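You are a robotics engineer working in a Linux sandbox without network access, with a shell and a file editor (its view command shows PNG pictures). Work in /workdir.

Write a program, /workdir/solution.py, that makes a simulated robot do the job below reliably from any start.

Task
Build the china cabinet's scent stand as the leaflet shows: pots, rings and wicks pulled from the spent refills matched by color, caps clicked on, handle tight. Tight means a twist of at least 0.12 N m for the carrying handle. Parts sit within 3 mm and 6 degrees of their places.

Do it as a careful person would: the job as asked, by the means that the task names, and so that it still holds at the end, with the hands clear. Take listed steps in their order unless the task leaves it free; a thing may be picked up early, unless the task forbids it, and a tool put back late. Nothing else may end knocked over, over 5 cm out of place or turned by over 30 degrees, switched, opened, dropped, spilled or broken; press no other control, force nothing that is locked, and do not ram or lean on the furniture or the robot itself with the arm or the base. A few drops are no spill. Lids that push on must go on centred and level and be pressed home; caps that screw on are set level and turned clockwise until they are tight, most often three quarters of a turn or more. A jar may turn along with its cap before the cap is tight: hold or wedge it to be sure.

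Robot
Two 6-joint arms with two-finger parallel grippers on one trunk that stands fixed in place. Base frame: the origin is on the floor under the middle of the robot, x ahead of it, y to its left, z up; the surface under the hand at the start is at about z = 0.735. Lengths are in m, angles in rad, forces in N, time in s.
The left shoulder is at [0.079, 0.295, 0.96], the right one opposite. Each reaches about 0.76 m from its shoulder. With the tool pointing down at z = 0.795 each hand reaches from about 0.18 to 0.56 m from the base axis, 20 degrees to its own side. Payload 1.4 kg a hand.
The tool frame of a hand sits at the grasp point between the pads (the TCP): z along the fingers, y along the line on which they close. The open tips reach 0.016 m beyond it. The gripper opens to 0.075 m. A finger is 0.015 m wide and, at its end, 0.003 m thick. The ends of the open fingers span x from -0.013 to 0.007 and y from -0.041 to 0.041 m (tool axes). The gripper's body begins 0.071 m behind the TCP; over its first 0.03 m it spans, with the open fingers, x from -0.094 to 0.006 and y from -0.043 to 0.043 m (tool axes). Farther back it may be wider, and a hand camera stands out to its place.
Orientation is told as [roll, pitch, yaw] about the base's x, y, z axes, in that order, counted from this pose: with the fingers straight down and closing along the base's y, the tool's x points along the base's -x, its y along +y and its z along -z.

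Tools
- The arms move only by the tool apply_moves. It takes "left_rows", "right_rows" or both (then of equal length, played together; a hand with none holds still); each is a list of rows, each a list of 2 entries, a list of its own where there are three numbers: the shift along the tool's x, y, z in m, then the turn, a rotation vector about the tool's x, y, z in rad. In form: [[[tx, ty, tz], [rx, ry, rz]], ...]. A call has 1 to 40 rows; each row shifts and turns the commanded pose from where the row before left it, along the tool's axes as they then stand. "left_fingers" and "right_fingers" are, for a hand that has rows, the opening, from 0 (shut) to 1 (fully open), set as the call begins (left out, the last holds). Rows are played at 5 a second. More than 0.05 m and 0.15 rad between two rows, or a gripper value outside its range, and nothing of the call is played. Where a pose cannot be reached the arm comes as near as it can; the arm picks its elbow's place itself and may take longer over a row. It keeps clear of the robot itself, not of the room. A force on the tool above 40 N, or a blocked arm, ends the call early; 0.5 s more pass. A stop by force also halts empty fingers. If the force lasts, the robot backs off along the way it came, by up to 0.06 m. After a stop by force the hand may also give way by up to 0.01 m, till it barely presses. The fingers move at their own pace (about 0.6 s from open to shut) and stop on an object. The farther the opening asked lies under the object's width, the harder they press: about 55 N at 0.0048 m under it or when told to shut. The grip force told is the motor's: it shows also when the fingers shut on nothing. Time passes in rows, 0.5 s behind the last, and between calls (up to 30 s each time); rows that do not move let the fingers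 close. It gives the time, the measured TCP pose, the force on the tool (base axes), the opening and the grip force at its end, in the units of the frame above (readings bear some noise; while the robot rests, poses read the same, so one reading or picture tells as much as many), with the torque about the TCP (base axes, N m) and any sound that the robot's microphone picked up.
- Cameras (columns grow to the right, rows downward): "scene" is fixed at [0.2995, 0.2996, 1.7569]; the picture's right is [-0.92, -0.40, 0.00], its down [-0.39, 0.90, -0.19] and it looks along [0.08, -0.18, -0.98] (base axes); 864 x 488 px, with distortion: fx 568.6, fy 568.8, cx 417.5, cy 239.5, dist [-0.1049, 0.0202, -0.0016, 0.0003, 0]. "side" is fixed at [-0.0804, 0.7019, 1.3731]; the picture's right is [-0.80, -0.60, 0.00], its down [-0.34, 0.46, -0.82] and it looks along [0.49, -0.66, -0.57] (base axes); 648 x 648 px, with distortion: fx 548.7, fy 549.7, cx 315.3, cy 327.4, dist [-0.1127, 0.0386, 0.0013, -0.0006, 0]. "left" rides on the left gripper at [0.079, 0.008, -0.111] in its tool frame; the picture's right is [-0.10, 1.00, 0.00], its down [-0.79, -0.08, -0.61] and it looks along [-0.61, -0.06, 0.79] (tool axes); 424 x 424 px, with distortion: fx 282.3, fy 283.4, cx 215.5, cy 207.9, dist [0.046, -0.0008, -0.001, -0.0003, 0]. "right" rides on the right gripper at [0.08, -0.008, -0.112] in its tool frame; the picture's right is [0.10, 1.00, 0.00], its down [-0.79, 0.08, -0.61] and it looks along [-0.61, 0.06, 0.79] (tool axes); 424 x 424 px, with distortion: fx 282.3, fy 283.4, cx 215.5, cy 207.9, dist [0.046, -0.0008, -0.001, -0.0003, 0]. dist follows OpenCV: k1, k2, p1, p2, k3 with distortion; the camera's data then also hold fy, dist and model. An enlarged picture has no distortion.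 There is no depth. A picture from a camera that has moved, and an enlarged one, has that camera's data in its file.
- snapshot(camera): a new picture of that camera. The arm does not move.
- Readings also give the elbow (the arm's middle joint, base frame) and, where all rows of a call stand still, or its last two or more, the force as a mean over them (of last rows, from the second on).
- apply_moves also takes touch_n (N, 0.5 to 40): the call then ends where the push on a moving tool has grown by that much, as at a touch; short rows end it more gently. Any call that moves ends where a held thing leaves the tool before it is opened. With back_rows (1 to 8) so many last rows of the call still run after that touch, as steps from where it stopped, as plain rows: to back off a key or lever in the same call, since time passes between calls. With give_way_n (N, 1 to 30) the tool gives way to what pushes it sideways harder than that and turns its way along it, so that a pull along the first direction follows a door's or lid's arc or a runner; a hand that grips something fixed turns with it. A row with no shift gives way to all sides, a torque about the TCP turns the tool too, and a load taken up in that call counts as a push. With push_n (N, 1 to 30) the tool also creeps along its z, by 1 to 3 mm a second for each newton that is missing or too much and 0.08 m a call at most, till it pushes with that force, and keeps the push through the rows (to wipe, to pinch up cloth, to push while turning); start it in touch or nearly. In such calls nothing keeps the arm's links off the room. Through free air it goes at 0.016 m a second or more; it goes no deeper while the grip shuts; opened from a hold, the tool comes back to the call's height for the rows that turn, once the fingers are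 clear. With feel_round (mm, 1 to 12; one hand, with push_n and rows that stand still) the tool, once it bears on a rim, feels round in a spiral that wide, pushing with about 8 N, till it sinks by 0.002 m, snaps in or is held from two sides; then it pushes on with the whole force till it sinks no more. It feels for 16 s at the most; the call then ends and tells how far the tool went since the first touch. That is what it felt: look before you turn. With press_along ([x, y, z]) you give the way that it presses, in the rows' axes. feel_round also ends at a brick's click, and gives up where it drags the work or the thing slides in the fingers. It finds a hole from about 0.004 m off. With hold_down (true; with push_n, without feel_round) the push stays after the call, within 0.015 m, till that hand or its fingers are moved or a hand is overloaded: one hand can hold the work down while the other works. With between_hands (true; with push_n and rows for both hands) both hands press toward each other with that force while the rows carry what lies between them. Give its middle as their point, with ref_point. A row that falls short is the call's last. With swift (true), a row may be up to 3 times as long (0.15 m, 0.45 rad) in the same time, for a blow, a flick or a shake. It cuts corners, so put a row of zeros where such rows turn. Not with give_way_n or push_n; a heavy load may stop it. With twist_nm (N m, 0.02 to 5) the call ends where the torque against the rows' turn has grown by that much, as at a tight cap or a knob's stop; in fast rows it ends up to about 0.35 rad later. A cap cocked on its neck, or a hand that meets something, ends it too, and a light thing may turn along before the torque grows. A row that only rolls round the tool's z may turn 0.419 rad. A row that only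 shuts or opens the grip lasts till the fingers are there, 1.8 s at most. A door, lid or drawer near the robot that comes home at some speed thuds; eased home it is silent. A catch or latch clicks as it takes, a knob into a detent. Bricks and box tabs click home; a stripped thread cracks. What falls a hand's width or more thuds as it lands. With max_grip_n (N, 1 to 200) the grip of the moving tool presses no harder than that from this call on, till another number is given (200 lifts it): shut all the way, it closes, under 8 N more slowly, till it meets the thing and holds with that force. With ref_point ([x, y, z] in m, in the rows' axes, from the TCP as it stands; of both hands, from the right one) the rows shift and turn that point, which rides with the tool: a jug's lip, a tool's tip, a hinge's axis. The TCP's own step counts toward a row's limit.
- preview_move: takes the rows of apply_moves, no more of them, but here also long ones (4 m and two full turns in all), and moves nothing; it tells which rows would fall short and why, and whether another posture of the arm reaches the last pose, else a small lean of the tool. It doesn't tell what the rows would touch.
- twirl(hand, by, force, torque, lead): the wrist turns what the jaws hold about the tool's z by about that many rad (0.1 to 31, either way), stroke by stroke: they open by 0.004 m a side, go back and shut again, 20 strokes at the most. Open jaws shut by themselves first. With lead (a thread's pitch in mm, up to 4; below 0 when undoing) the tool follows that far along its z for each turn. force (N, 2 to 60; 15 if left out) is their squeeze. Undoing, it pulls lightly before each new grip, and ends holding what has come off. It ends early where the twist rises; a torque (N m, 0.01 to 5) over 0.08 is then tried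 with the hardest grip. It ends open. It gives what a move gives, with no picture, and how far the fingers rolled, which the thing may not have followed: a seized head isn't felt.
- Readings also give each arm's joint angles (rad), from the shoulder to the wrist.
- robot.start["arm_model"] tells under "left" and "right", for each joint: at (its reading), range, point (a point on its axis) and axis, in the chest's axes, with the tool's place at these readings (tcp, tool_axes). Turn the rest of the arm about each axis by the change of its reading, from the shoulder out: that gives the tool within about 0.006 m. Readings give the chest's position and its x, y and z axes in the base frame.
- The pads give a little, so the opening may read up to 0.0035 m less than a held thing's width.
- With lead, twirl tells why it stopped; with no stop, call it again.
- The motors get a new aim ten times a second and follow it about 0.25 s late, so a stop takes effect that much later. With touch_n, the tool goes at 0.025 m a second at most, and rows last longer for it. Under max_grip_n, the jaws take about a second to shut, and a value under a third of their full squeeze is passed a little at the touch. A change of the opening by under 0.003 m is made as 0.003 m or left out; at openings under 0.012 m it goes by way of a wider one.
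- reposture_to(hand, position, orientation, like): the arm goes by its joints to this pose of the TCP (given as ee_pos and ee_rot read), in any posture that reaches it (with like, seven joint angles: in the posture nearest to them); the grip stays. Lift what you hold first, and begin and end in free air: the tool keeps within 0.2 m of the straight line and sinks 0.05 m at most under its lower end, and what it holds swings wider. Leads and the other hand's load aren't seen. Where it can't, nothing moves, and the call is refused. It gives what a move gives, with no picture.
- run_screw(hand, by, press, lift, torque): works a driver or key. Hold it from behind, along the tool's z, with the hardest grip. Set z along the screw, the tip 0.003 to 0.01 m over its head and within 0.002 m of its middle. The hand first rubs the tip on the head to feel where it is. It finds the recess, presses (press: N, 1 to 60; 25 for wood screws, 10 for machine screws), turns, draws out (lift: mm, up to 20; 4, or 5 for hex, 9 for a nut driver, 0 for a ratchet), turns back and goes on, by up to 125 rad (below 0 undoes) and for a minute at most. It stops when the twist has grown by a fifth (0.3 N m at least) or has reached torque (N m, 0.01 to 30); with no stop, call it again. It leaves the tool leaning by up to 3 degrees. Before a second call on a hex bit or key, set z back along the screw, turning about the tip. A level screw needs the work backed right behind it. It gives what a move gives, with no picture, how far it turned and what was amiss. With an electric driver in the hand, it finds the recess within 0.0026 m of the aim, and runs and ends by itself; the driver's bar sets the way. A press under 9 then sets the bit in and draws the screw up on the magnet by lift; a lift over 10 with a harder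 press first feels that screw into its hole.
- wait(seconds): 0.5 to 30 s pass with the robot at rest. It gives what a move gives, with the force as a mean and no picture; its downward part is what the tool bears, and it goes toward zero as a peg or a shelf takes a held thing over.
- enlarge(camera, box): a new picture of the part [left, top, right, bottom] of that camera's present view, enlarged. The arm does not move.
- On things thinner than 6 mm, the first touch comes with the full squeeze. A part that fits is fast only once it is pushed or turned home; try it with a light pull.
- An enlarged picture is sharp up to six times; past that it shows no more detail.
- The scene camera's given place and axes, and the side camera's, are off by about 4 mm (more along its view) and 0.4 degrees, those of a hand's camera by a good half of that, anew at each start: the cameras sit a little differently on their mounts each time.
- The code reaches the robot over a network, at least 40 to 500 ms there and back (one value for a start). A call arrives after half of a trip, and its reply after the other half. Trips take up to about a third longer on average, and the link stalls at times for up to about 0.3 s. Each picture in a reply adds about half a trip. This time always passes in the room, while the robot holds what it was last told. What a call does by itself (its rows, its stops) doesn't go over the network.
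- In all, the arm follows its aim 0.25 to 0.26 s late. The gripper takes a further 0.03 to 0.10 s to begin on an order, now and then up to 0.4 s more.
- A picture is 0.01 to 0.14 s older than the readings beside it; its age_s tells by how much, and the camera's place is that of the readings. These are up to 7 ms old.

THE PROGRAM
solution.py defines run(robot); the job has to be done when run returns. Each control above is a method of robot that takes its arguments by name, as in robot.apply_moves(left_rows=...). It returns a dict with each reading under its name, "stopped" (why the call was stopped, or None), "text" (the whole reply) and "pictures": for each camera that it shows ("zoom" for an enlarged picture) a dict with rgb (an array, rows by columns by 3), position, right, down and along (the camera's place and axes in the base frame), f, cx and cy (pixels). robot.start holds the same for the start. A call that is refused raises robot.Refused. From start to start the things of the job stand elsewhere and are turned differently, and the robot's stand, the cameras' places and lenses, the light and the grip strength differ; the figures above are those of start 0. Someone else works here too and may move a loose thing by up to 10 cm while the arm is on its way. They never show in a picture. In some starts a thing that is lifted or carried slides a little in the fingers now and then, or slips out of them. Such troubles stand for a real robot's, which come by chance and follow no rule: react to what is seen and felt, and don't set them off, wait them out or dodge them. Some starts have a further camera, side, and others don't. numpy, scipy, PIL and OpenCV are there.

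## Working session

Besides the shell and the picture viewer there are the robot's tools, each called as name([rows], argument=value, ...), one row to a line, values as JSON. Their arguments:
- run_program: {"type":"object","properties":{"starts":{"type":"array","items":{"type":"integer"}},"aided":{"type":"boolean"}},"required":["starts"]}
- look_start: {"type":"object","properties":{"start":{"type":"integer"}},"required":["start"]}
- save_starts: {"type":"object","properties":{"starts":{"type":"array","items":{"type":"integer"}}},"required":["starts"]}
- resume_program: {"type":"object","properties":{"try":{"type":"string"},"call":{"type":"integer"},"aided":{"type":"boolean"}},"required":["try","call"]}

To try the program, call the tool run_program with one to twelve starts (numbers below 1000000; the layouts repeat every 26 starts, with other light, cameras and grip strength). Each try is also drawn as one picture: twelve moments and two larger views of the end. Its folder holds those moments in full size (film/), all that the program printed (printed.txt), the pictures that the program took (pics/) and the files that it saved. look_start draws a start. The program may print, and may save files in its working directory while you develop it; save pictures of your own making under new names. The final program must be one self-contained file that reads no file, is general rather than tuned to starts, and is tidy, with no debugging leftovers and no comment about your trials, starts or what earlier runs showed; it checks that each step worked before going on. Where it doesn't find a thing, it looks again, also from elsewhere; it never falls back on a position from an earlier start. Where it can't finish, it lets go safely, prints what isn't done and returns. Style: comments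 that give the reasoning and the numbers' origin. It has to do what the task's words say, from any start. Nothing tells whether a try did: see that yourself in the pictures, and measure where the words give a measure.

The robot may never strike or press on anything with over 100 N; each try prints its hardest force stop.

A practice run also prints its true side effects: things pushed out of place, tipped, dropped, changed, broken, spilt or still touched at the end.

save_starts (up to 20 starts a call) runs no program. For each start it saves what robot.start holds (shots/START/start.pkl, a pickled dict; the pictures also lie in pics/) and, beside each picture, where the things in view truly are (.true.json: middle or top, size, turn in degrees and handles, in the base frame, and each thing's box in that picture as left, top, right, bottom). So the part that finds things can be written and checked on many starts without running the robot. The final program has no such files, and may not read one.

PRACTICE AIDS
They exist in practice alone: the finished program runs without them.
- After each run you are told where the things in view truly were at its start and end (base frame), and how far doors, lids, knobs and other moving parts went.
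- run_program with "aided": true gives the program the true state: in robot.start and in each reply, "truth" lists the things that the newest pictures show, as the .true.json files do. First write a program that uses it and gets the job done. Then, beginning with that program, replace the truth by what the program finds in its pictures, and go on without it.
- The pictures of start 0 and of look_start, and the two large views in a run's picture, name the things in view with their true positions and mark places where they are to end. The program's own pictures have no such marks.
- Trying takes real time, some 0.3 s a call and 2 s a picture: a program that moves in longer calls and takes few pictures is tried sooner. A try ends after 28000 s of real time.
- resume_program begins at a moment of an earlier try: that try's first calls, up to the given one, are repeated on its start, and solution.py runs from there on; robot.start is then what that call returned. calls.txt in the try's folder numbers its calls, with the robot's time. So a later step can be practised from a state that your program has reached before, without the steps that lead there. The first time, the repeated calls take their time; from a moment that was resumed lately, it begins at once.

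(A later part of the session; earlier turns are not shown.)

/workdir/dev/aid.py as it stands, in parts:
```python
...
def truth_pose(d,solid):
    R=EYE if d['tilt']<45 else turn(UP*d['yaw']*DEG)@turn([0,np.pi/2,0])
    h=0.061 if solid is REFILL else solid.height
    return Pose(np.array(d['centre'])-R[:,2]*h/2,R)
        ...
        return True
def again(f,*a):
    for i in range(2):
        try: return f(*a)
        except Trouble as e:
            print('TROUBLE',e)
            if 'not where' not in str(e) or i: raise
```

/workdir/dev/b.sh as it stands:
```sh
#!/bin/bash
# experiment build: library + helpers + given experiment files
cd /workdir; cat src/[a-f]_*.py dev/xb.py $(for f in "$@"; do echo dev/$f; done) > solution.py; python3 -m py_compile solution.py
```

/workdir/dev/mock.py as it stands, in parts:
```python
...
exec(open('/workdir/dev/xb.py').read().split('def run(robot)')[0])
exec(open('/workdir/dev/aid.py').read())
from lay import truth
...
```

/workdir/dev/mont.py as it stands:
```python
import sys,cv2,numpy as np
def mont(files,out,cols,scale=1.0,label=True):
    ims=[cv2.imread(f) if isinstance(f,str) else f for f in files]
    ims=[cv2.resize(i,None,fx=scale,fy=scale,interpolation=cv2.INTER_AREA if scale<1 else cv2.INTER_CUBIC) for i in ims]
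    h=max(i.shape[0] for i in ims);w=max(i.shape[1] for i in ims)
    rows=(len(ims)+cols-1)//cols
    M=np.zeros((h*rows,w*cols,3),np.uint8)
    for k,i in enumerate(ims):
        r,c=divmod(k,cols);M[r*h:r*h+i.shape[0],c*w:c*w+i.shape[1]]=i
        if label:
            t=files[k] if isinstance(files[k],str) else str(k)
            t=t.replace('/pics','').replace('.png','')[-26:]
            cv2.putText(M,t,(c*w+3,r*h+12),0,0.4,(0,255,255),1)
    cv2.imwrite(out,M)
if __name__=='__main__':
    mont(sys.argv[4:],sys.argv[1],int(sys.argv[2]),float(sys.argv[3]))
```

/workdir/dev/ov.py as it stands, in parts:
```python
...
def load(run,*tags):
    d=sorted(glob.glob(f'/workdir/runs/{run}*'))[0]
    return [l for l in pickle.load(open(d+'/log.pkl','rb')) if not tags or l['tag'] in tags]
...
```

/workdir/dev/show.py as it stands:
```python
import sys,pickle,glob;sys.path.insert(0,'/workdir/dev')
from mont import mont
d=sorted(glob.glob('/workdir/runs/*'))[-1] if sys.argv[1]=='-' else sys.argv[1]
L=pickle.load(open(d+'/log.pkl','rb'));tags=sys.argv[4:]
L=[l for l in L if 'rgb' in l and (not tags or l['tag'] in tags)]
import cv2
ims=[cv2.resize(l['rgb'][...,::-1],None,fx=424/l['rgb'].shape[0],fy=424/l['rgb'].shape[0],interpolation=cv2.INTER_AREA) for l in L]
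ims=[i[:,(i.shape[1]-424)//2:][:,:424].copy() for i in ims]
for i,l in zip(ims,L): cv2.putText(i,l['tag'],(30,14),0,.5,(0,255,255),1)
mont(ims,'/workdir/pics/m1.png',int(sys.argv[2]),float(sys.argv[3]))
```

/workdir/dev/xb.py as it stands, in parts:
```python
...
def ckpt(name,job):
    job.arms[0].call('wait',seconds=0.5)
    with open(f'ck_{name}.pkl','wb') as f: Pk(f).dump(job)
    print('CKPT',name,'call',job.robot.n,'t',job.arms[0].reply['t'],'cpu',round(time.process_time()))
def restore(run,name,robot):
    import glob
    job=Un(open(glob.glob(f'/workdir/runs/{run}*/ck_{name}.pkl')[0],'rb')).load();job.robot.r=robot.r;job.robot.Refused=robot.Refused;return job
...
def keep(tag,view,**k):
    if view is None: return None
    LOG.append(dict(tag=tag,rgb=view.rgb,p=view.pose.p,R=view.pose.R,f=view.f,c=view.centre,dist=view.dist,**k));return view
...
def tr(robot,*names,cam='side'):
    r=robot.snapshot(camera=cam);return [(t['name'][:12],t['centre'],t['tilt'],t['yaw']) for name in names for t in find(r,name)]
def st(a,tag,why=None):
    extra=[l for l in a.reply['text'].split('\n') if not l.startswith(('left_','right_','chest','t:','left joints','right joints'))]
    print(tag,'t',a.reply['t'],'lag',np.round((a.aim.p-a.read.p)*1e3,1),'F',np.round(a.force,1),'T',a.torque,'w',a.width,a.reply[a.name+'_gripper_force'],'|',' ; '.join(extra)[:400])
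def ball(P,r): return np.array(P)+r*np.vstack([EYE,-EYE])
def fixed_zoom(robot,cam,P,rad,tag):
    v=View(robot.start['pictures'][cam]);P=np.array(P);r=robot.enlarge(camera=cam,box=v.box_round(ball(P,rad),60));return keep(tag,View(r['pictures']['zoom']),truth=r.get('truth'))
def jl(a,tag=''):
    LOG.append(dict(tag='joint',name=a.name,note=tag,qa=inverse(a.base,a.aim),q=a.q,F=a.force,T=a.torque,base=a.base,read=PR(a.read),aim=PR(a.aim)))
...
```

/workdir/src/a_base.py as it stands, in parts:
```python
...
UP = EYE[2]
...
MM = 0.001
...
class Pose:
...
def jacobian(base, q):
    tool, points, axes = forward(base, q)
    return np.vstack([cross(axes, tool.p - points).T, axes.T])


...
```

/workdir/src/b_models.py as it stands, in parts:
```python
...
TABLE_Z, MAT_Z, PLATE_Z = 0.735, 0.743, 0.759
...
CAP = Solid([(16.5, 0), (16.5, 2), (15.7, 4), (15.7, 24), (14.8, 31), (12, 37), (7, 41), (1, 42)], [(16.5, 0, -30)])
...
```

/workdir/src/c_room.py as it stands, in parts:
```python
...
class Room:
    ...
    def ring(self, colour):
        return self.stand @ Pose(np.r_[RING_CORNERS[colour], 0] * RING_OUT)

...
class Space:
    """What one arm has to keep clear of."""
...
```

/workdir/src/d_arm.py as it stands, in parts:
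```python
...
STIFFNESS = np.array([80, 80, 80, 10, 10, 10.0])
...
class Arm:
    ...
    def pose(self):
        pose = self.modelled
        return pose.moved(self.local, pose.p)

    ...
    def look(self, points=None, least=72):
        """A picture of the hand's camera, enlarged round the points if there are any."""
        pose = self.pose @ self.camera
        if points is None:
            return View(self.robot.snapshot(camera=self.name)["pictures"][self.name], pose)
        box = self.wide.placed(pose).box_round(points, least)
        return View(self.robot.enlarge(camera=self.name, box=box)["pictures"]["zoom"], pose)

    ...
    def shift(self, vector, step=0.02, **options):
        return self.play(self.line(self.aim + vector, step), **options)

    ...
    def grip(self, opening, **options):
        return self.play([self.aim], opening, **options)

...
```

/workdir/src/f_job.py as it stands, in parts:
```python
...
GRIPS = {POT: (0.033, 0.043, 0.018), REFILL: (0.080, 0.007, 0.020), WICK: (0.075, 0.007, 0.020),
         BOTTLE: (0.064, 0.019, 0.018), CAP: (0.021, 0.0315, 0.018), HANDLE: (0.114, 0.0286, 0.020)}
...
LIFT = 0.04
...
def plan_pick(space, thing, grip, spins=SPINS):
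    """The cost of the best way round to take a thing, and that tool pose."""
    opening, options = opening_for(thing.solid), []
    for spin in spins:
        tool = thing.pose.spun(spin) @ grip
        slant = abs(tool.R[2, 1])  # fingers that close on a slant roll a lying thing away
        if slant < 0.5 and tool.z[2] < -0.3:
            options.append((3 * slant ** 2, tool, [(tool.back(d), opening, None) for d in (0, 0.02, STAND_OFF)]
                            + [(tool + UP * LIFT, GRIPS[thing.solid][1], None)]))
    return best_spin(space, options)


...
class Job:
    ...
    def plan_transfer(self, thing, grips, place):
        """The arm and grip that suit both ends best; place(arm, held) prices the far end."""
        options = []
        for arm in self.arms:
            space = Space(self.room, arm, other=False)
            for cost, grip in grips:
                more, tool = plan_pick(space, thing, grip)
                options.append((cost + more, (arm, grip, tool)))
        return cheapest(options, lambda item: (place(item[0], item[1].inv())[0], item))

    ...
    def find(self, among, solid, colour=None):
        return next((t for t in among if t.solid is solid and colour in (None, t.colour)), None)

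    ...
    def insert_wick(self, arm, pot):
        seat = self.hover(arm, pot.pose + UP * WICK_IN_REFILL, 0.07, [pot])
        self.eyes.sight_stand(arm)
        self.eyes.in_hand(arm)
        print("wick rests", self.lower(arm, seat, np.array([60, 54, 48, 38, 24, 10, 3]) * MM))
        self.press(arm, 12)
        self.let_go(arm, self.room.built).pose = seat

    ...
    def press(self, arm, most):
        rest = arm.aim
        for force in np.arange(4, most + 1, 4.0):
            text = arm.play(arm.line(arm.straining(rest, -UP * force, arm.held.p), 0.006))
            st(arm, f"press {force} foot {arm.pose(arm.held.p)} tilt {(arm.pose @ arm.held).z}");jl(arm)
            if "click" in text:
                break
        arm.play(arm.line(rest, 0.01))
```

```bash
cd /workdir && python3 - <<'EOF'
s=open('src/f_job.py').read()
s=s.replace("+ [(tool + UP * LIFT, GRIPS[thing.solid][1], None)]))","+ [(tool + UP * LIFT, opening, None)]))")
open('src/f_job.py','w').write(s)
s=open('dev/aid.py').read()
s=s[:s.index('def again')]+'''def again(job,f,*a):
    for i in range(3):
        try: return f(*a)
        except Trouble as e:
            print('TROUBLE',e)
            if i==2: raise
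            if 'left the tool' in str(e):
                for arm in job.arms:
                    if arm.thing:
                        t=arm.thing;t.pose=Pose((arm.pose@arm.held).p*[1,1,0]+UP*MAT_Z);job.room.loose.append(t);arm.thing=None
                        arm.grip(0.07);arm.shift(-0.06*arm.pose.z)
            elif 'not where' not in str(e): raise
'''
open('dev/aid.py','w').write(s)
EOF
cat > dev/e10.py <<'EOF'
def main(robot):
    job=restore('014','cal',robot);robot=job.robot;L,R=job.arms
    for c in('yellow','purple','red','green'): again(job,job.seat_pot,c);print(tr(robot,c+' scent'),job.room.ring(c).p)
    ckpt('pots',job)
    again(job,job.move_wick,'yellow');print(tr(robot,'yellow','lemon'));ckpt('wick',job)
    cap=[t for t in job.room.loose if t.solid is CAP][0]
    again(job,job.cap_pot,'yellow',cap);print(tr(robot,'yellow','cap'));ckpt('cap',job)
    fixed_zoom(robot,'side',job.room.stand.p+UP*.04,0.1,'end')
EOF
dev/b.sh aid.py e10.py; ls runs
```

```text
003_start5
004_start5
005_start5
006_start5
007_start1
007_start10
007_start15
007_start5
008_start5
009_start5
010_start5
011_start5
012_start5
013_start5
014_start5
```

resume_program(try="runs/014_start5", call=28, aided=true)

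```text
start 5: the program crashed; ended at 277 s after 149 calls; force stops 0; side effects: spent lemon is still touched; wick lemon is still touched; picture: runs/015_start5/film.png
truly, at the start (base frame, m): yellow scent pot middle [0.368, -0.119, 0.773], turned 162.0 degrees; yellow wick middle [0.365, 0.282, 0.788], turned -99.0 degrees; purple scent pot middle [0.337, 0.189, 0.773], turned 101.0 degrees; purple wick middle [0.365, -0.188, 0.788], turned -93.0 degrees; red scent pot middle [0.473, -0.069, 0.773], turned -84.0 degrees; red wick middle [0.44, 0.377, 0.788], turned -87.0 degrees; green scent pot middle [0.434, 0.17, 0.773], turned 146.0 degrees; green wick middle [0.44, -0.283, 0.788], turned -81.0 degrees; pierced cap middle [0.497, 0.189, 0.759], turned 103.0 degrees; pierced cap middle [0.606, -0.034, 0.759], turned 100.0 degrees; pierced cap middle [0.58, 0.276, 0.759], turned 156.0 degrees; pierced cap middle [0.552, -0.176, 0.759], turned -153.0 degrees; carrying handle middle [0.565, 0.047, 0.808], turned 0.0 degrees; lilac refill bottle middle [0.365, -0.188, 0.773], turned -93.0 degrees; cherry refill bottle middle [0.44, 0.377, 0.773], turned -87.0 degrees; lemon refill bottle middle [0.365, 0.282, 0.773], turned -99.0 degrees
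truly, at the end (base frame, m): yellow scent pot middle [0.473, 0.09, 0.789], turned -161.0 degrees; yellow wick middle [0.472, 0.09, 0.81], turned -122.0 degrees; purple scent pot middle [0.474, 0.004, 0.789], turned 89.0 degrees; purple wick middle [0.365, -0.188, 0.788], turned -93.0 degrees; red scent pot middle [0.387, 0.091, 0.789], turned -84.0 degrees; red wick middle [0.44, 0.377, 0.788], turned -87.0 degrees; green scent pot middle [0.387, 0.004, 0.789], turned 133.0 degrees; green wick middle [0.44, -0.283, 0.788], turned -81.0 degrees; pierced cap middle [0.492, 0.188, 0.759], turned -168.0 degrees; pierced cap middle [0.601, -0.035, 0.759], turned -172.0 degrees; pierced cap middle [0.58, 0.275, 0.759], turned -121.0 degrees; pierced cap middle [0.552, -0.175, 0.759], turned 123.0 degrees; carrying handle middle [0.565, 0.047, 0.808], turned 0.0 degrees; lemon refill bottle middle [0.526, 0.242, 1.062], turned -24.0 degrees; marble scent stand middle [0.43, 0.047, 0.758], turned -90.0 degrees; grey baize board middle [0.45, 0.047, 0.745], turned -90.0 degrees
nd True [-0.07    0.3017 -0.4672  0.7055 -0.5891 -0.5576]
held green scent [-0.5484  0.7795 -0.0685] 1 model tilt 0.3 w 0.0414 lean 10
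pot rests 0.0005668528428756092
[('green scent ', [0.387, 0.004, 0.789], 0, 133.0)] [0.387 0.004 0.759]
CKPT pots call 132 t 194.5 cpu 5
inspect lemon [0. 0. 0.] 0
TROUBLE the right arm stopped: stopped in row 4 (right hand): the held thing left the tool; the commanded pose is now the measured one
inspect lemon [-3.546  -6.2666 -0.5   ] 0
held lemon [-2.4739 -0.1276  1.2142] 1 model tilt 1.6 w 0.0053 lean 52
inspect lemon [-0.8253 -0.8911  4.8097] 2
1.0, 0.0, 0.0], [0.0, 1.0, 0.0], [0.0, 0.0, 1.0]]
heard: pop
held yellow wick [-2.855  -2.204   5.2366] 2 model tilt 0.5 w 0.0053 lean 52
stand False [0. 0. 0. 0. 0. 0.]
held yellow wick [-1.3184  0.0881  4.2028] 2 model tilt 0.4 w 0.0053 lean 52
wick rests 0.004993322867110517
press 4.0 foot [0.4698 0.0873 0.7624] tilt [0.0083 0.0107 0.9999] t 271.4 lag [-14.9 -13.5 -30.3] F [-0.6 -0.7  4. ] T [-0.03  0.06  0.01] w 0.0053 53.4 | 
press 8.0 foot [0.4689 0.0869 0.7613] tilt [0.009  0.0096 0.9999] t 273.6 lag [-31.6 -30.5 -57.4] F [1.2 0.9 8.5] T [-0.05  0.12  0.01] w 0.0053 53.5 | 
TROUBLE the right arm stopped: stopped in row 7 (right hand): the arm was blocked; the commanded pose is now the measured one
Traceback (most recent call last):
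  File "solution.py", line 1246, in run
    try: main(Proxy(robot))
         ~~~~^^^^^^^^^^^^^^
  File "solution.py", line 1297, in main
    again(job,job.move_wick,'yellow');print(tr(robot,'yellow','lemon'));ckpt('wick',job)
    ~~~~~^^^^^^^^^^^^^^^^^^^^^^^^^^^^
  File "solution.py", line 1283, in again
    try: return f(*a)
                ~^^^^
  File "solution.py", line 1125, in move_wick
    self.insert_wick(arm, pot)
    ~~~~~~~~~~~~~~~~^^^^^^^^^^
  File "solution.py", line 1148, in insert_wick
    self.press(arm, 12)
    ~~~~~~~~~~^^^^^^^^^
  File "solution.py", line 1195, in press
    text = arm.play(arm.line(arm.straining(rest, -UP * force, arm.held.p), 0.006))
  File "solution.py", line 755, in play
    raise Trouble(f"the {self.name} arm stopped: {reply['stopped'] or 'out of reach'}")
<run_path>.Trouble: the right arm stopped: stopped in row 7 (right hand): the arm was blocked; the commanded pose is now the measured one
```

```bash
cd /workdir && head -24 runs/015*/printed.txt | cut -c1-200; sed -n 132,142p runs/015*/calls.txt | cut -c1-260; python3 dev/show.py - 5 0.75 inspect held
```

```text
inspect yellow scent [0. 0. 0.] 0
held yellow scent [0.4165 0.4868 1.0987] 1 model tilt 1.1 w 0.041 lean 20
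stand True [ 0.1398  0.0021  0.2895 -0.6226 -0.176  -0.48  ]
held yellow scent [ 1.6403 -0.8375  2.3528] 0 model tilt 0.6 w 0.041 lean 20
pot rests 0.0029896358707189874
[('yellow scent', [0.474, 0.09, 0.789], 0, -161.0)] [0.473 0.09  0.759]
inspect purple scent [0. 0. 0.] 0
held purple scent [ 1.183  -0.5974  1.2085] 1 model tilt 0.9 w 0.0418 lean 20
stand True [-0.5022 -0.0939  0.1893  0.1131 -0.8629 -1.9967]
held purple scent [ 1.1243 -0.412   1.7837] 0 model tilt 0.3 w 0.0418 lean 20
pot rests 0.003478610996309861
[('purple scent', [0.474, 0.004, 0.789], 0, 89.0)] [0.473 0.004 0.759]
inspect red scent [0. 0. 0.] 0
held red scent [ 0.9041 -0.4845  0.0409] 1 model tilt 0.9 w 0.0417 lean 10
stand True [ 0.5133 -1.3771  0.2694 -1.5537 -1.546  -0.7655]
held red scent [ 0.3251  0.1692 -0.1826] 0 model tilt 0.1 w 0.0417 lean 10
pot rests 0.001913190210659832
[('red scent po', [0.387, 0.091, 0.789], 0, -84.0)] [0.387 0.09  0.759]
inspect green scent [0. 0. 0.] 0
held green scent [-0.7397 -1.0257  0.1829] 1 model tilt 0.6 w 0.0414 lean 10
stand True [-0.07    0.3017 -0.4672  0.7055 -0.5891 -0.5576]
held green scent [-0.5484  0.7795 -0.0685] 1 model tilt 0.3 w 0.0414 lean 10
pot rests 0.0005668528428756092
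[('green scent ', [0.387, 0.004, 0.789], 0, 133.0)] [0.387 0.004 0.759]
132 194.5 s wait
133 199.6 s apply_moves
134 200.8 s apply_moves
135 207.3 s apply_moves
136 207.7 s enlarge
137 209.0 s apply_moves
138 210.5 s apply_moves
139 211.5 s apply_moves
140 212.9 s apply_moves
141 214.5 s apply_moves
142 215.9 s apply_moves
```

View /workdir/pics/m1.png

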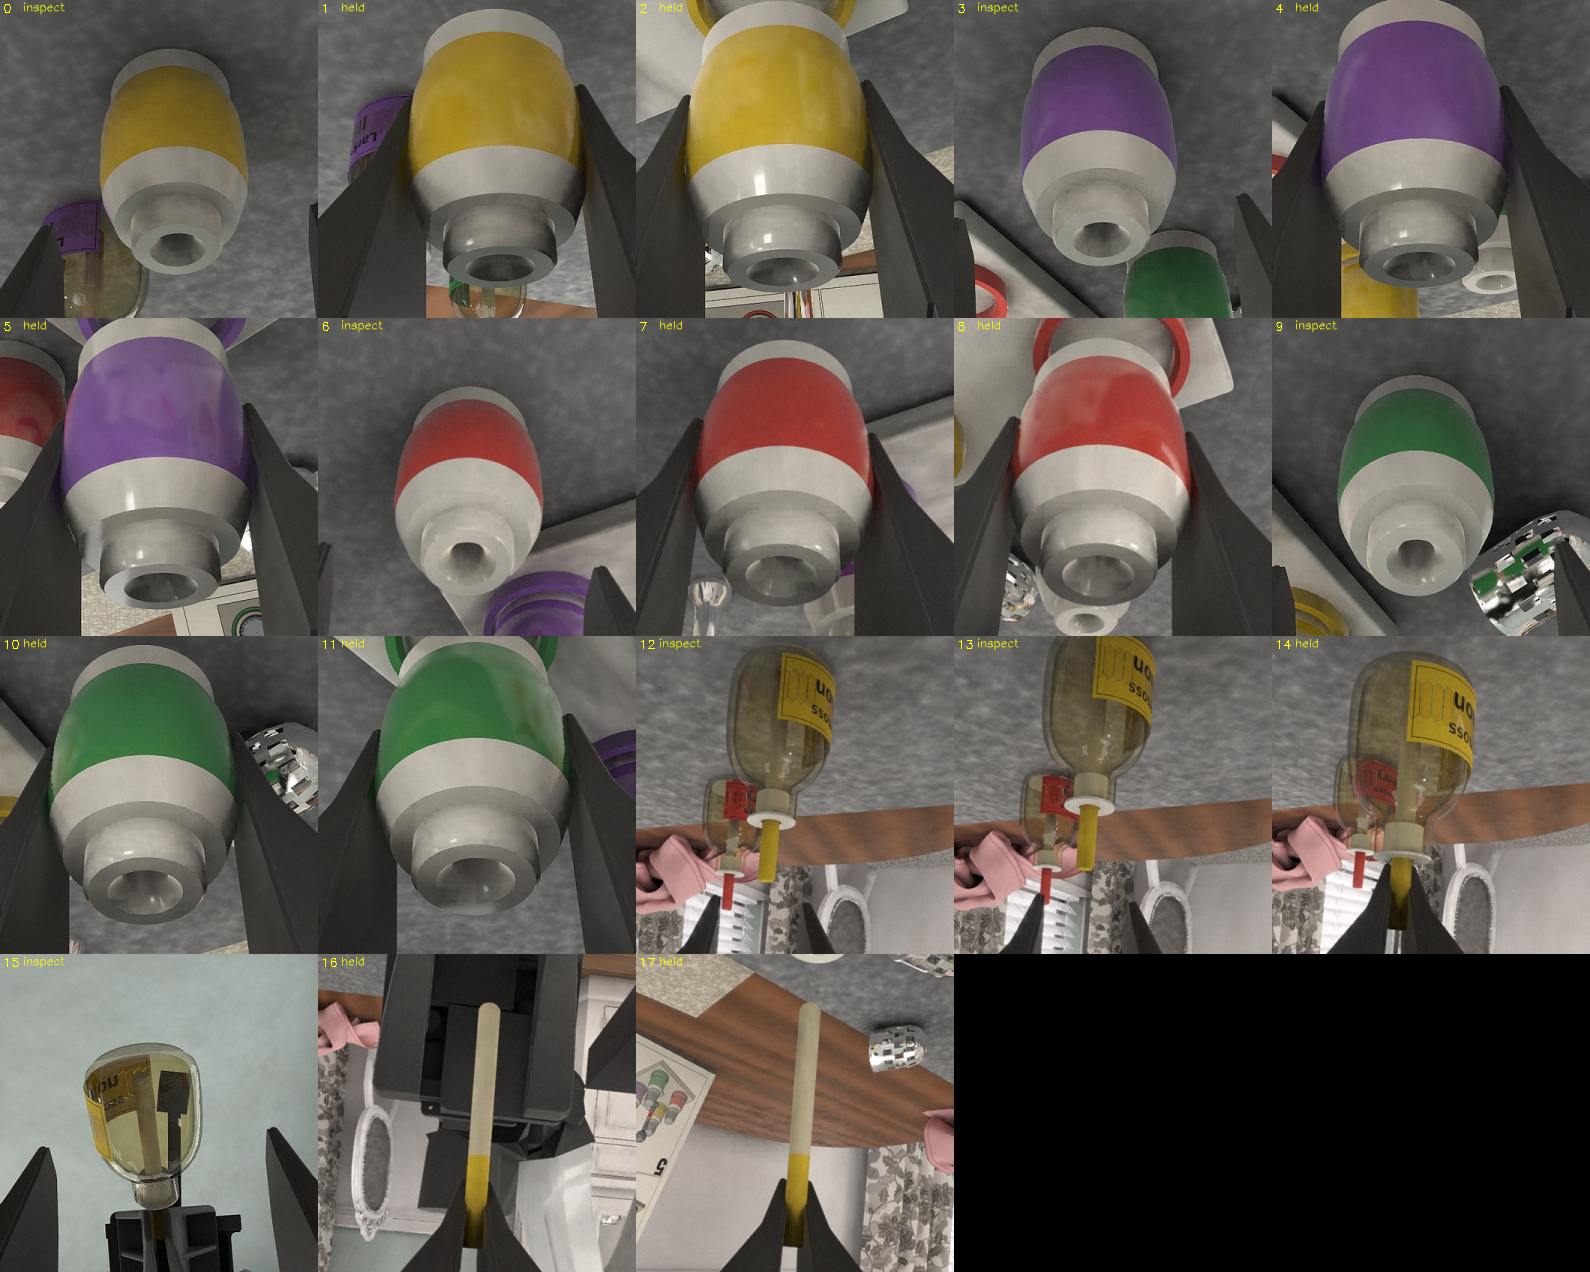

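View /workdir/runs/015_start5/film.png

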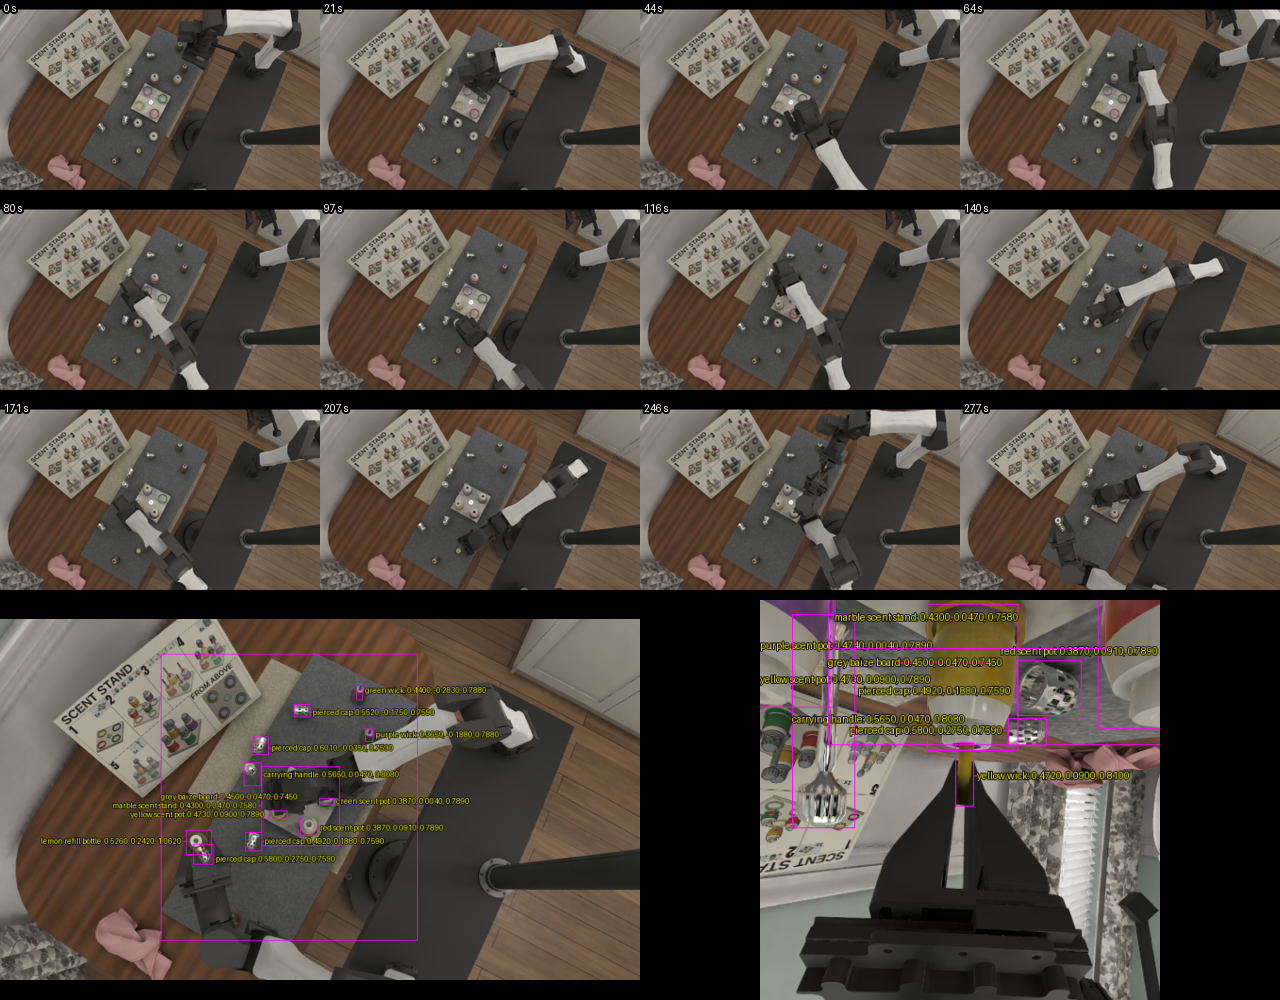

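```bash
cd /workdir && cat > dev/p6.py <<'EOF'
exec(open('/workdir/dev/ov.py').read())
for l in load(sys.argv[1],'joint'):
    tau=jacobian(l['base'],l['q']).T@np.r_[l['F'],l['T']]
    print(l['note'],'q',l['q'].round(2),'dq',(l['qa']-l['q']).round(3),'tau',tau.round(2),'K',(-tau/(l['qa']-l['q'])).round(0))
EOF
python3 dev/p6.py 015
```

```text
 q [ 0.8   0.71  1.67 -0.15  0.14  0.18] dq [ 0.     0.03   0.015  0.06  -0.003 -0.001] tau [-0.04 -2.02 -1.15 -0.43  0.04  0.  ] K [78. 68. 75.  7. 14.  1.]
 q [ 0.8   0.71  1.68 -0.16  0.14  0.18] dq [ 0.002  0.054  0.03   0.132 -0.003 -0.002] tau [-0.1  -4.71 -3.54 -1.54  0.06  0.04] K [ 39.  88. 118.  12.  22.  19.]
```

```bash
cd /workdir
python3 - <<'EOF'
s=open('src/f_job.py').read()
s=s.replace("space = Space(self.room, arm, other=False)\n            for cost, grip in grips","space = Space(self.room, arm, [thing], other=False)\n            for cost, grip in grips")
s=s.replace("""np.array([60, 54, 48, 38, 24, 10, 3]) * MM))
        self.press(arm, 12)""","""np.array([60, 54, 48, 38, 24, 16]) * MM))
        print(tr(self.robot, 'wick'))""")
s=s.replace("""            st(arm, f"press {force} foot {arm.pose(arm.held.p)} tilt {(arm.pose @ arm.held).z}");jl(arm)""","""            st(arm, f"press {force} foot {arm.pose(arm.held.p)} tilt {(arm.pose @ arm.held).z}");jl(arm);keep('press',arm.look(ball(arm.pose(arm.held.p),0.035)));print([t['centre'] for t in find(self.robot.last,'cap') if t['centre'][2]>.8])""")
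open('src/f_job.py','w').write(s)
EOF
cat > dev/e10.py <<'EOF'
def main(robot):
    job=restore('015','pots',robot);robot=job.robot;L,R=job.arms
    again(job,job.move_wick,'yellow');print(tr(robot,'yellow','lemon'));ckpt('wick',job)
    cap=[t for t in job.room.loose if t.solid is CAP][0]
    cap.pose=truth_pose(dict(tilt=90,yaw=103,centre=[0.492, 0.188, 0.759]),CAP)
    again(job,job.cap_pot,'yellow',cap);print(tr(robot,'yellow','cap'));ckpt('cap',job)
    fixed_zoom(robot,'side',job.room.stand.p+UP*.04,0.1,'end')
EOF
dev/b.sh aid.py e10.py
```

```text
(no output)
```

resume_program(try="runs/015_start5", call=132, aided=true)

```text
start 5: the program ran to its end; ended at 365 s after 115 calls; force stops 0; side effects: pot cherry on the floor; picture: runs/016_start5/film.png
truly, at the start (base frame, m): yellow scent pot middle [0.368, -0.119, 0.773], turned 162.0 degrees; yellow wick middle [0.365, 0.282, 0.788], turned -99.0 degrees; purple scent pot middle [0.337, 0.189, 0.773], turned 101.0 degrees; purple wick middle [0.365, -0.188, 0.788], turned -93.0 degrees; red scent pot middle [0.473, -0.069, 0.773], turned -84.0 degrees; red wick middle [0.44, 0.377, 0.788], turned -87.0 degrees; green scent pot middle [0.434, 0.17, 0.773], turned 146.0 degrees; green wick middle [0.44, -0.283, 0.788], turned -81.0 degrees; pierced cap middle [0.497, 0.189, 0.759], turned 103.0 degrees; pierced cap middle [0.606, -0.034, 0.759], turned 100.0 degrees; pierced cap middle [0.58, 0.276, 0.759], turned 156.0 degrees; pierced cap middle [0.552, -0.176, 0.759], turned -153.0 degrees; carrying handle middle [0.565, 0.047, 0.808], turned 0.0 degrees; lilac refill bottle middle [0.365, -0.188, 0.773], turned -93.0 degrees; cherry refill bottle middle [0.44, 0.377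, 0.773], turned -87.0 degrees; lemon refill bottle middle [0.365, 0.282, 0.773], turned -99.0 degrees
truly, at the end (base frame, m): yellow scent pot middle [0.472, 0.09, 0.789], turned -159.0 degrees; yellow wick middle [0.472, 0.089, 0.807], turned -135.0 degrees; purple scent pot middle [0.473, 0.004, 0.789], turned 89.0 degrees; purple wick middle [0.365, -0.188, 0.788], turned -93.0 degrees; red wick middle [0.44, 0.377, 0.788], turned -87.0 degrees; green scent pot middle [0.39, -0.006, 0.784], turned 59.0 degrees; green wick middle [0.44, -0.283, 0.788], turned -81.0 degrees; pierced cap middle [0.472, 0.09, 0.832], turned 155.0 degrees; pierced cap middle [0.601, -0.035, 0.759], turned -172.0 degrees; pierced cap middle [0.58, 0.275, 0.759], turned -121.0 degrees; pierced cap middle [0.552, -0.175, 0.759], turned 123.0 degrees; carrying handle middle [0.565, 0.047, 0.808], turned 0.0 degrees; marble scent stand middle [0.43, 0.047, 0.758], turned -90.0 degrees; grey baize board middle [0.45, 0.047, 0.745], turned -90.0 degrees; lemon refill bottle middle [0.36, 0.281, 0.773], turned -108.0 degrees; cherry refill bottle middle [0.44, 0.377, 0.773], turned -87.0 degrees
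 0.377, 0.788], 0, -87.0), ('green wick', [0.44, -0.283, 0.788], 0, -81.0)]
held lemon [ 2.2799 -0.088   1.3739] 6 model tilt 14.8 w 0.0388 lean 90
inspect lemon [ 2.2799 -0.088   1.3739] 6
held lemon [ 0.8012 -0.095  -1.9906] 9 model tilt 0.2 w 0.0186 lean 20
[('yellow scent', [0.473, 0.09, 0.789], 0, -159.0), ('yellow wick', [0.474, 0.089, 0.807], 0, -135.0), ('lemon refill', [0.36, 0.281, 0.773], 0, -108.0)]
CKPT wick call 188 t 282.9 cpu 1
inspect cap [0. 0. 0.] 90
held cap [ 1.5     0.1837 -0.8046] 90 model tilt 90.0 w 0.0309 lean 50
held cap [ 1.6637 -0.1797 -2.3042] 1 model tilt 0.5 w 0.0309 lean 50
inspect cap [ 7. -1.  0.] 0
held cap [-1.7673 -0.1534  0.1089] 1 model tilt 0.5 w 0.0317 lean 10
stand True [-0.0427  0.4246  0.252  -0.043  -0.1999  0.2047]
held cap [-2.8512  0.8161  0.2776] 0 model tilt 0.4 w 0.0317 lean 10
cap rests 0.0045347691569870285
press 4.0 foot [0.4736 0.0894 0.8119] tilt [-0.0091  0.0018  1.    ] t 345.6 lag [ -6.9   2.1 -11.2] F [ 3.1 -1.4  3.5] T [-0.01  0.04 -0.03] w 0.0317 53.6 | 
[[0.472, 0.09, 0.833]]
press 8.0 foot [0.4734 0.0893 0.8109] tilt [-0.0062 -0.0016  1.    ] t 347.5 lag [-12.    5.2 -22.5] F [-2.2  0.9  6.7] T [-0.01  0.04  0.02] w 0.0317 53.8 | 
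[[0.472, 0.09, 0.833]]
press 12.0 foot [0.4735 0.09   0.8108] tilt [-0.0076  0.      1.    ] t 349.4 lag [-17.5   7.4 -34.5] F [ 4.1 -2.2 11.1] T [ 0.02  0.08 -0.01] w 0.0317 53.9 | 
[[0.472, 0.09, 0.833]]
press 16.0 foot [0.473  0.0902 0.81  ] tilt [-0.0054  0.0002  1.    ] t 351.3 lag [-23.3  10.5 -45.8] F [-1.5  0.6 14.5] T [ 0.   -0.01 -0.03] w 0.0317 54.2 | 
[[0.472, 0.09, 0.833]]
press 20.0 foot [0.4733 0.0907 0.8088] tilt [-0.0028  0.0011  1.    ] t 353.1 lag [-29.5  13.2 -56.1] F [-0.2  0.2 18.6] T [0.02 0.02 0.03] w 0.0317 53.8 | heard: snap
[[0.472, 0.09, 0.832]]
press 24.0 foot [0.4732 0.0908 0.8083] tilt [-0.0055  0.0002  1.    ] t 355.0 lag [-36.   16.8 -67.2] F [ 1.3 -0.1 21.6] T [ 0.04  0.04 -0.03] w 0.0317 54.1 | 
[[0.472, 0.09, 0.832]]
press 28.0 foot [0.4713 0.0919 0.8062] tilt [ 0.0029 -0.0055  1.    ] t 356.9 lag [-41.2  19.3 -75.9] F [ 0.4  0.7 26.1] T [ 0.   -0.05  0.  ] w 0.0317 53.1 | 
[[0.472, 0.09, 0.832]]
[('yellow scent', [0.472, 0.09, 0.789], 0, -159.0), ('yellow wick', [0.472, 0.089, 0.807], 0, -135.0), ('pierced cap', [0.472, 0.09, 0.832], 0, 155.0), ('pierced cap', [0.601, -0.035, 0.759], 90, -172.0), ('pierced cap', [0.58, 0.275, 0.759], 90, -121.0), ('pierced cap', [0.552, -0.175, 0.759], 90, 123.0)]
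CKPT cap call 246 t 364.6 cpu 3
```

```bash
cd /workdir; head -16 runs/016*/printed.txt | cut -c1-330; sed -n '132,190p' runs/016*/calls.txt | awk '{printf "%s %s %s; ", $1,$2,substr($4,1,5)}'; ls runs/016*/film; python3 dev/show.py - 5 0.75 inspect held stand
```

```text
inspect lemon [0. 0. 0.] 0
held lemon [ 0.6908 -1.8352  0.7207] 1 model tilt 0.7 w 0.0055 lean 20
inspect lemon [0.2294 1.15   1.3228] 14
1.0, 0.0, 0.0], [0.0, 1.0, 0.0], [0.0, 0.0, 1.0]]
heard: pop
held yellow wick [-1.9241  1.191   0.7013] 14 model tilt 14.5 w 0.0053 lean 20
stand True [-0.3925 -0.6296  0.5635 -1.7973  0.6493 -0.6815]
held yellow wick [-1.2064  0.0122  0.2338] 0 model tilt 0.1 w 0.0053 lean 20
wick rests 0.022540669422594917
[('yellow wick', [0.472, 0.091, 0.827], 0, -136.0), ('purple wick', [0.365, -0.188, 0.788], 0, -93.0), ('red wick', [0.44, 0.377, 0.788], 0, -87.0), ('green wick', [0.44, -0.283, 0.788], 0, -81.0)]
held lemon [ 2.2799 -0.088   1.3739] 6 model tilt 14.8 w 0.0388 lean 90
inspect lemon [ 2.2799 -0.088   1.3739] 6
held lemon [ 0.8012 -0.095  -1.9906] 9 model tilt 0.2 w 0.0186 lean 20
[('yellow scent', [0.473, 0.09, 0.789], 0, -159.0), ('yellow wick', [0.474, 0.089, 0.807], 0, -135.0), ('lemon refill', [0.36, 0.281, 0.773], 0, -108.0)]
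CKPT wick call 188 t 282.9 cpu 1
inspect cap [0. 0. 0.] 90
132 194.4 wait; 133 196.0 apply; 134 199.1 apply; 135 199.4 enlar; 136 200.8 apply; 137 202.2 apply; 138 203.2 apply; 139 204.2 apply; 140 205.2 apply; 141 206.4 apply; 142 208.1 apply; 143 208.4 enlar; 144 212.9 apply; 145 219.0 apply; 146 220.2 apply; 147 220.5 enlar; 148 222.5 apply; 149 223.5 apply; 150 224.5 apply; 151 225.9 apply; 152 229.8 apply; 153 230.1 enlar; 154 234.3 apply; 155 237.8 apply; 156 238.1 snaps; 157 238.6 enlar; 158 240.0 apply; 159 241.0 apply; 160 242.0 apply; 161 243.0 apply; 162 244.0 apply; 163 245.3 apply; 164 246.5 apply; 165 247.9 apply; 166 249.1 apply; 167 249.4 snaps; 168 250.8 apply; 169 252.4 apply; 170 255.5 apply; 171 256.7 apply; 172 260.7 apply; 173 261.1 enlar; 174 262.6 apply; 175 262.9 enlar; 176 264.9 apply; 177 265.9 apply; 178 267.1 apply; 179 268.6 apply; 180 270.0 apply; 181 274.4 apply; 182 274.7 enlar; 183 276.2 apply; 184 277.9 apply; 185 279.5 apply; 186 281.1 apply; 187 281.4 snaps; 188 282.9 wait; 189 289.3 apply; 190 294.2 apply; 00_51s.png
01_69s.png
02_87s.png
03_104s.png
04_123s.png
05_144s.png
06_171s.png
07_202s.png
08_238s.png
09_280s.png
10_328s.png
11_365s.png
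```

View /workdir/runs/016_start5/film.png

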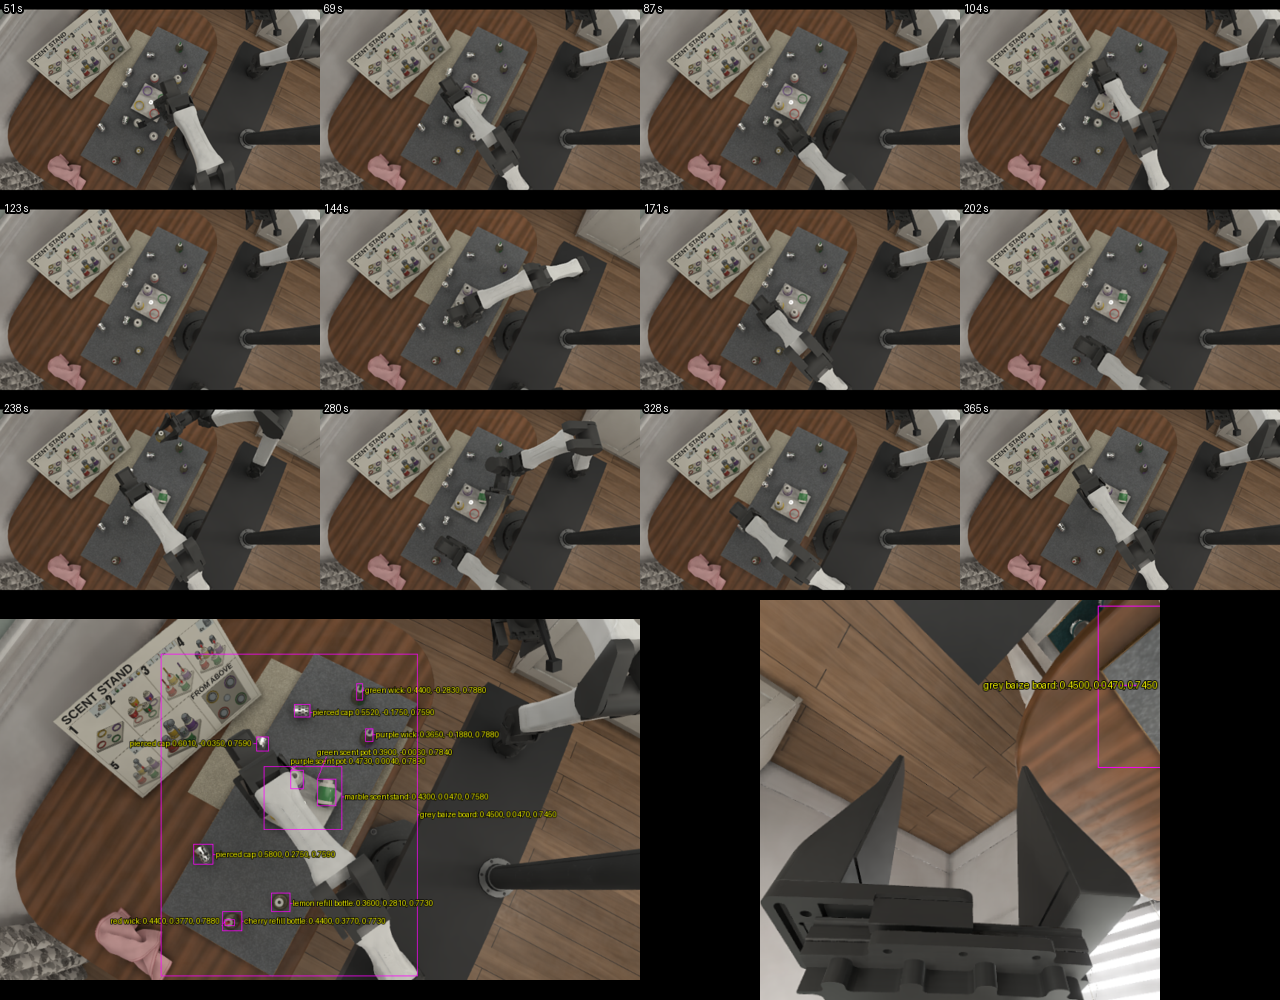

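```bash
cd /workdir && python3 - <<'EOF'
import cv2,glob,numpy as np
fs=sorted(glob.glob('runs/016*/film/*.png'))
ims=[cv2.imread(f) for f in fs];print(ims[0].shape)
c=[cv2.resize(ims[i][170:340,320:500],None,fx=2.2,fy=2.2,interpolation=cv2.INTER_CUBIC) for i in (4,5,6,7)]
cv2.imwrite('pics/m2.png',np.hstack(c))
EOF
```

```text
(400, 640, 3)
```

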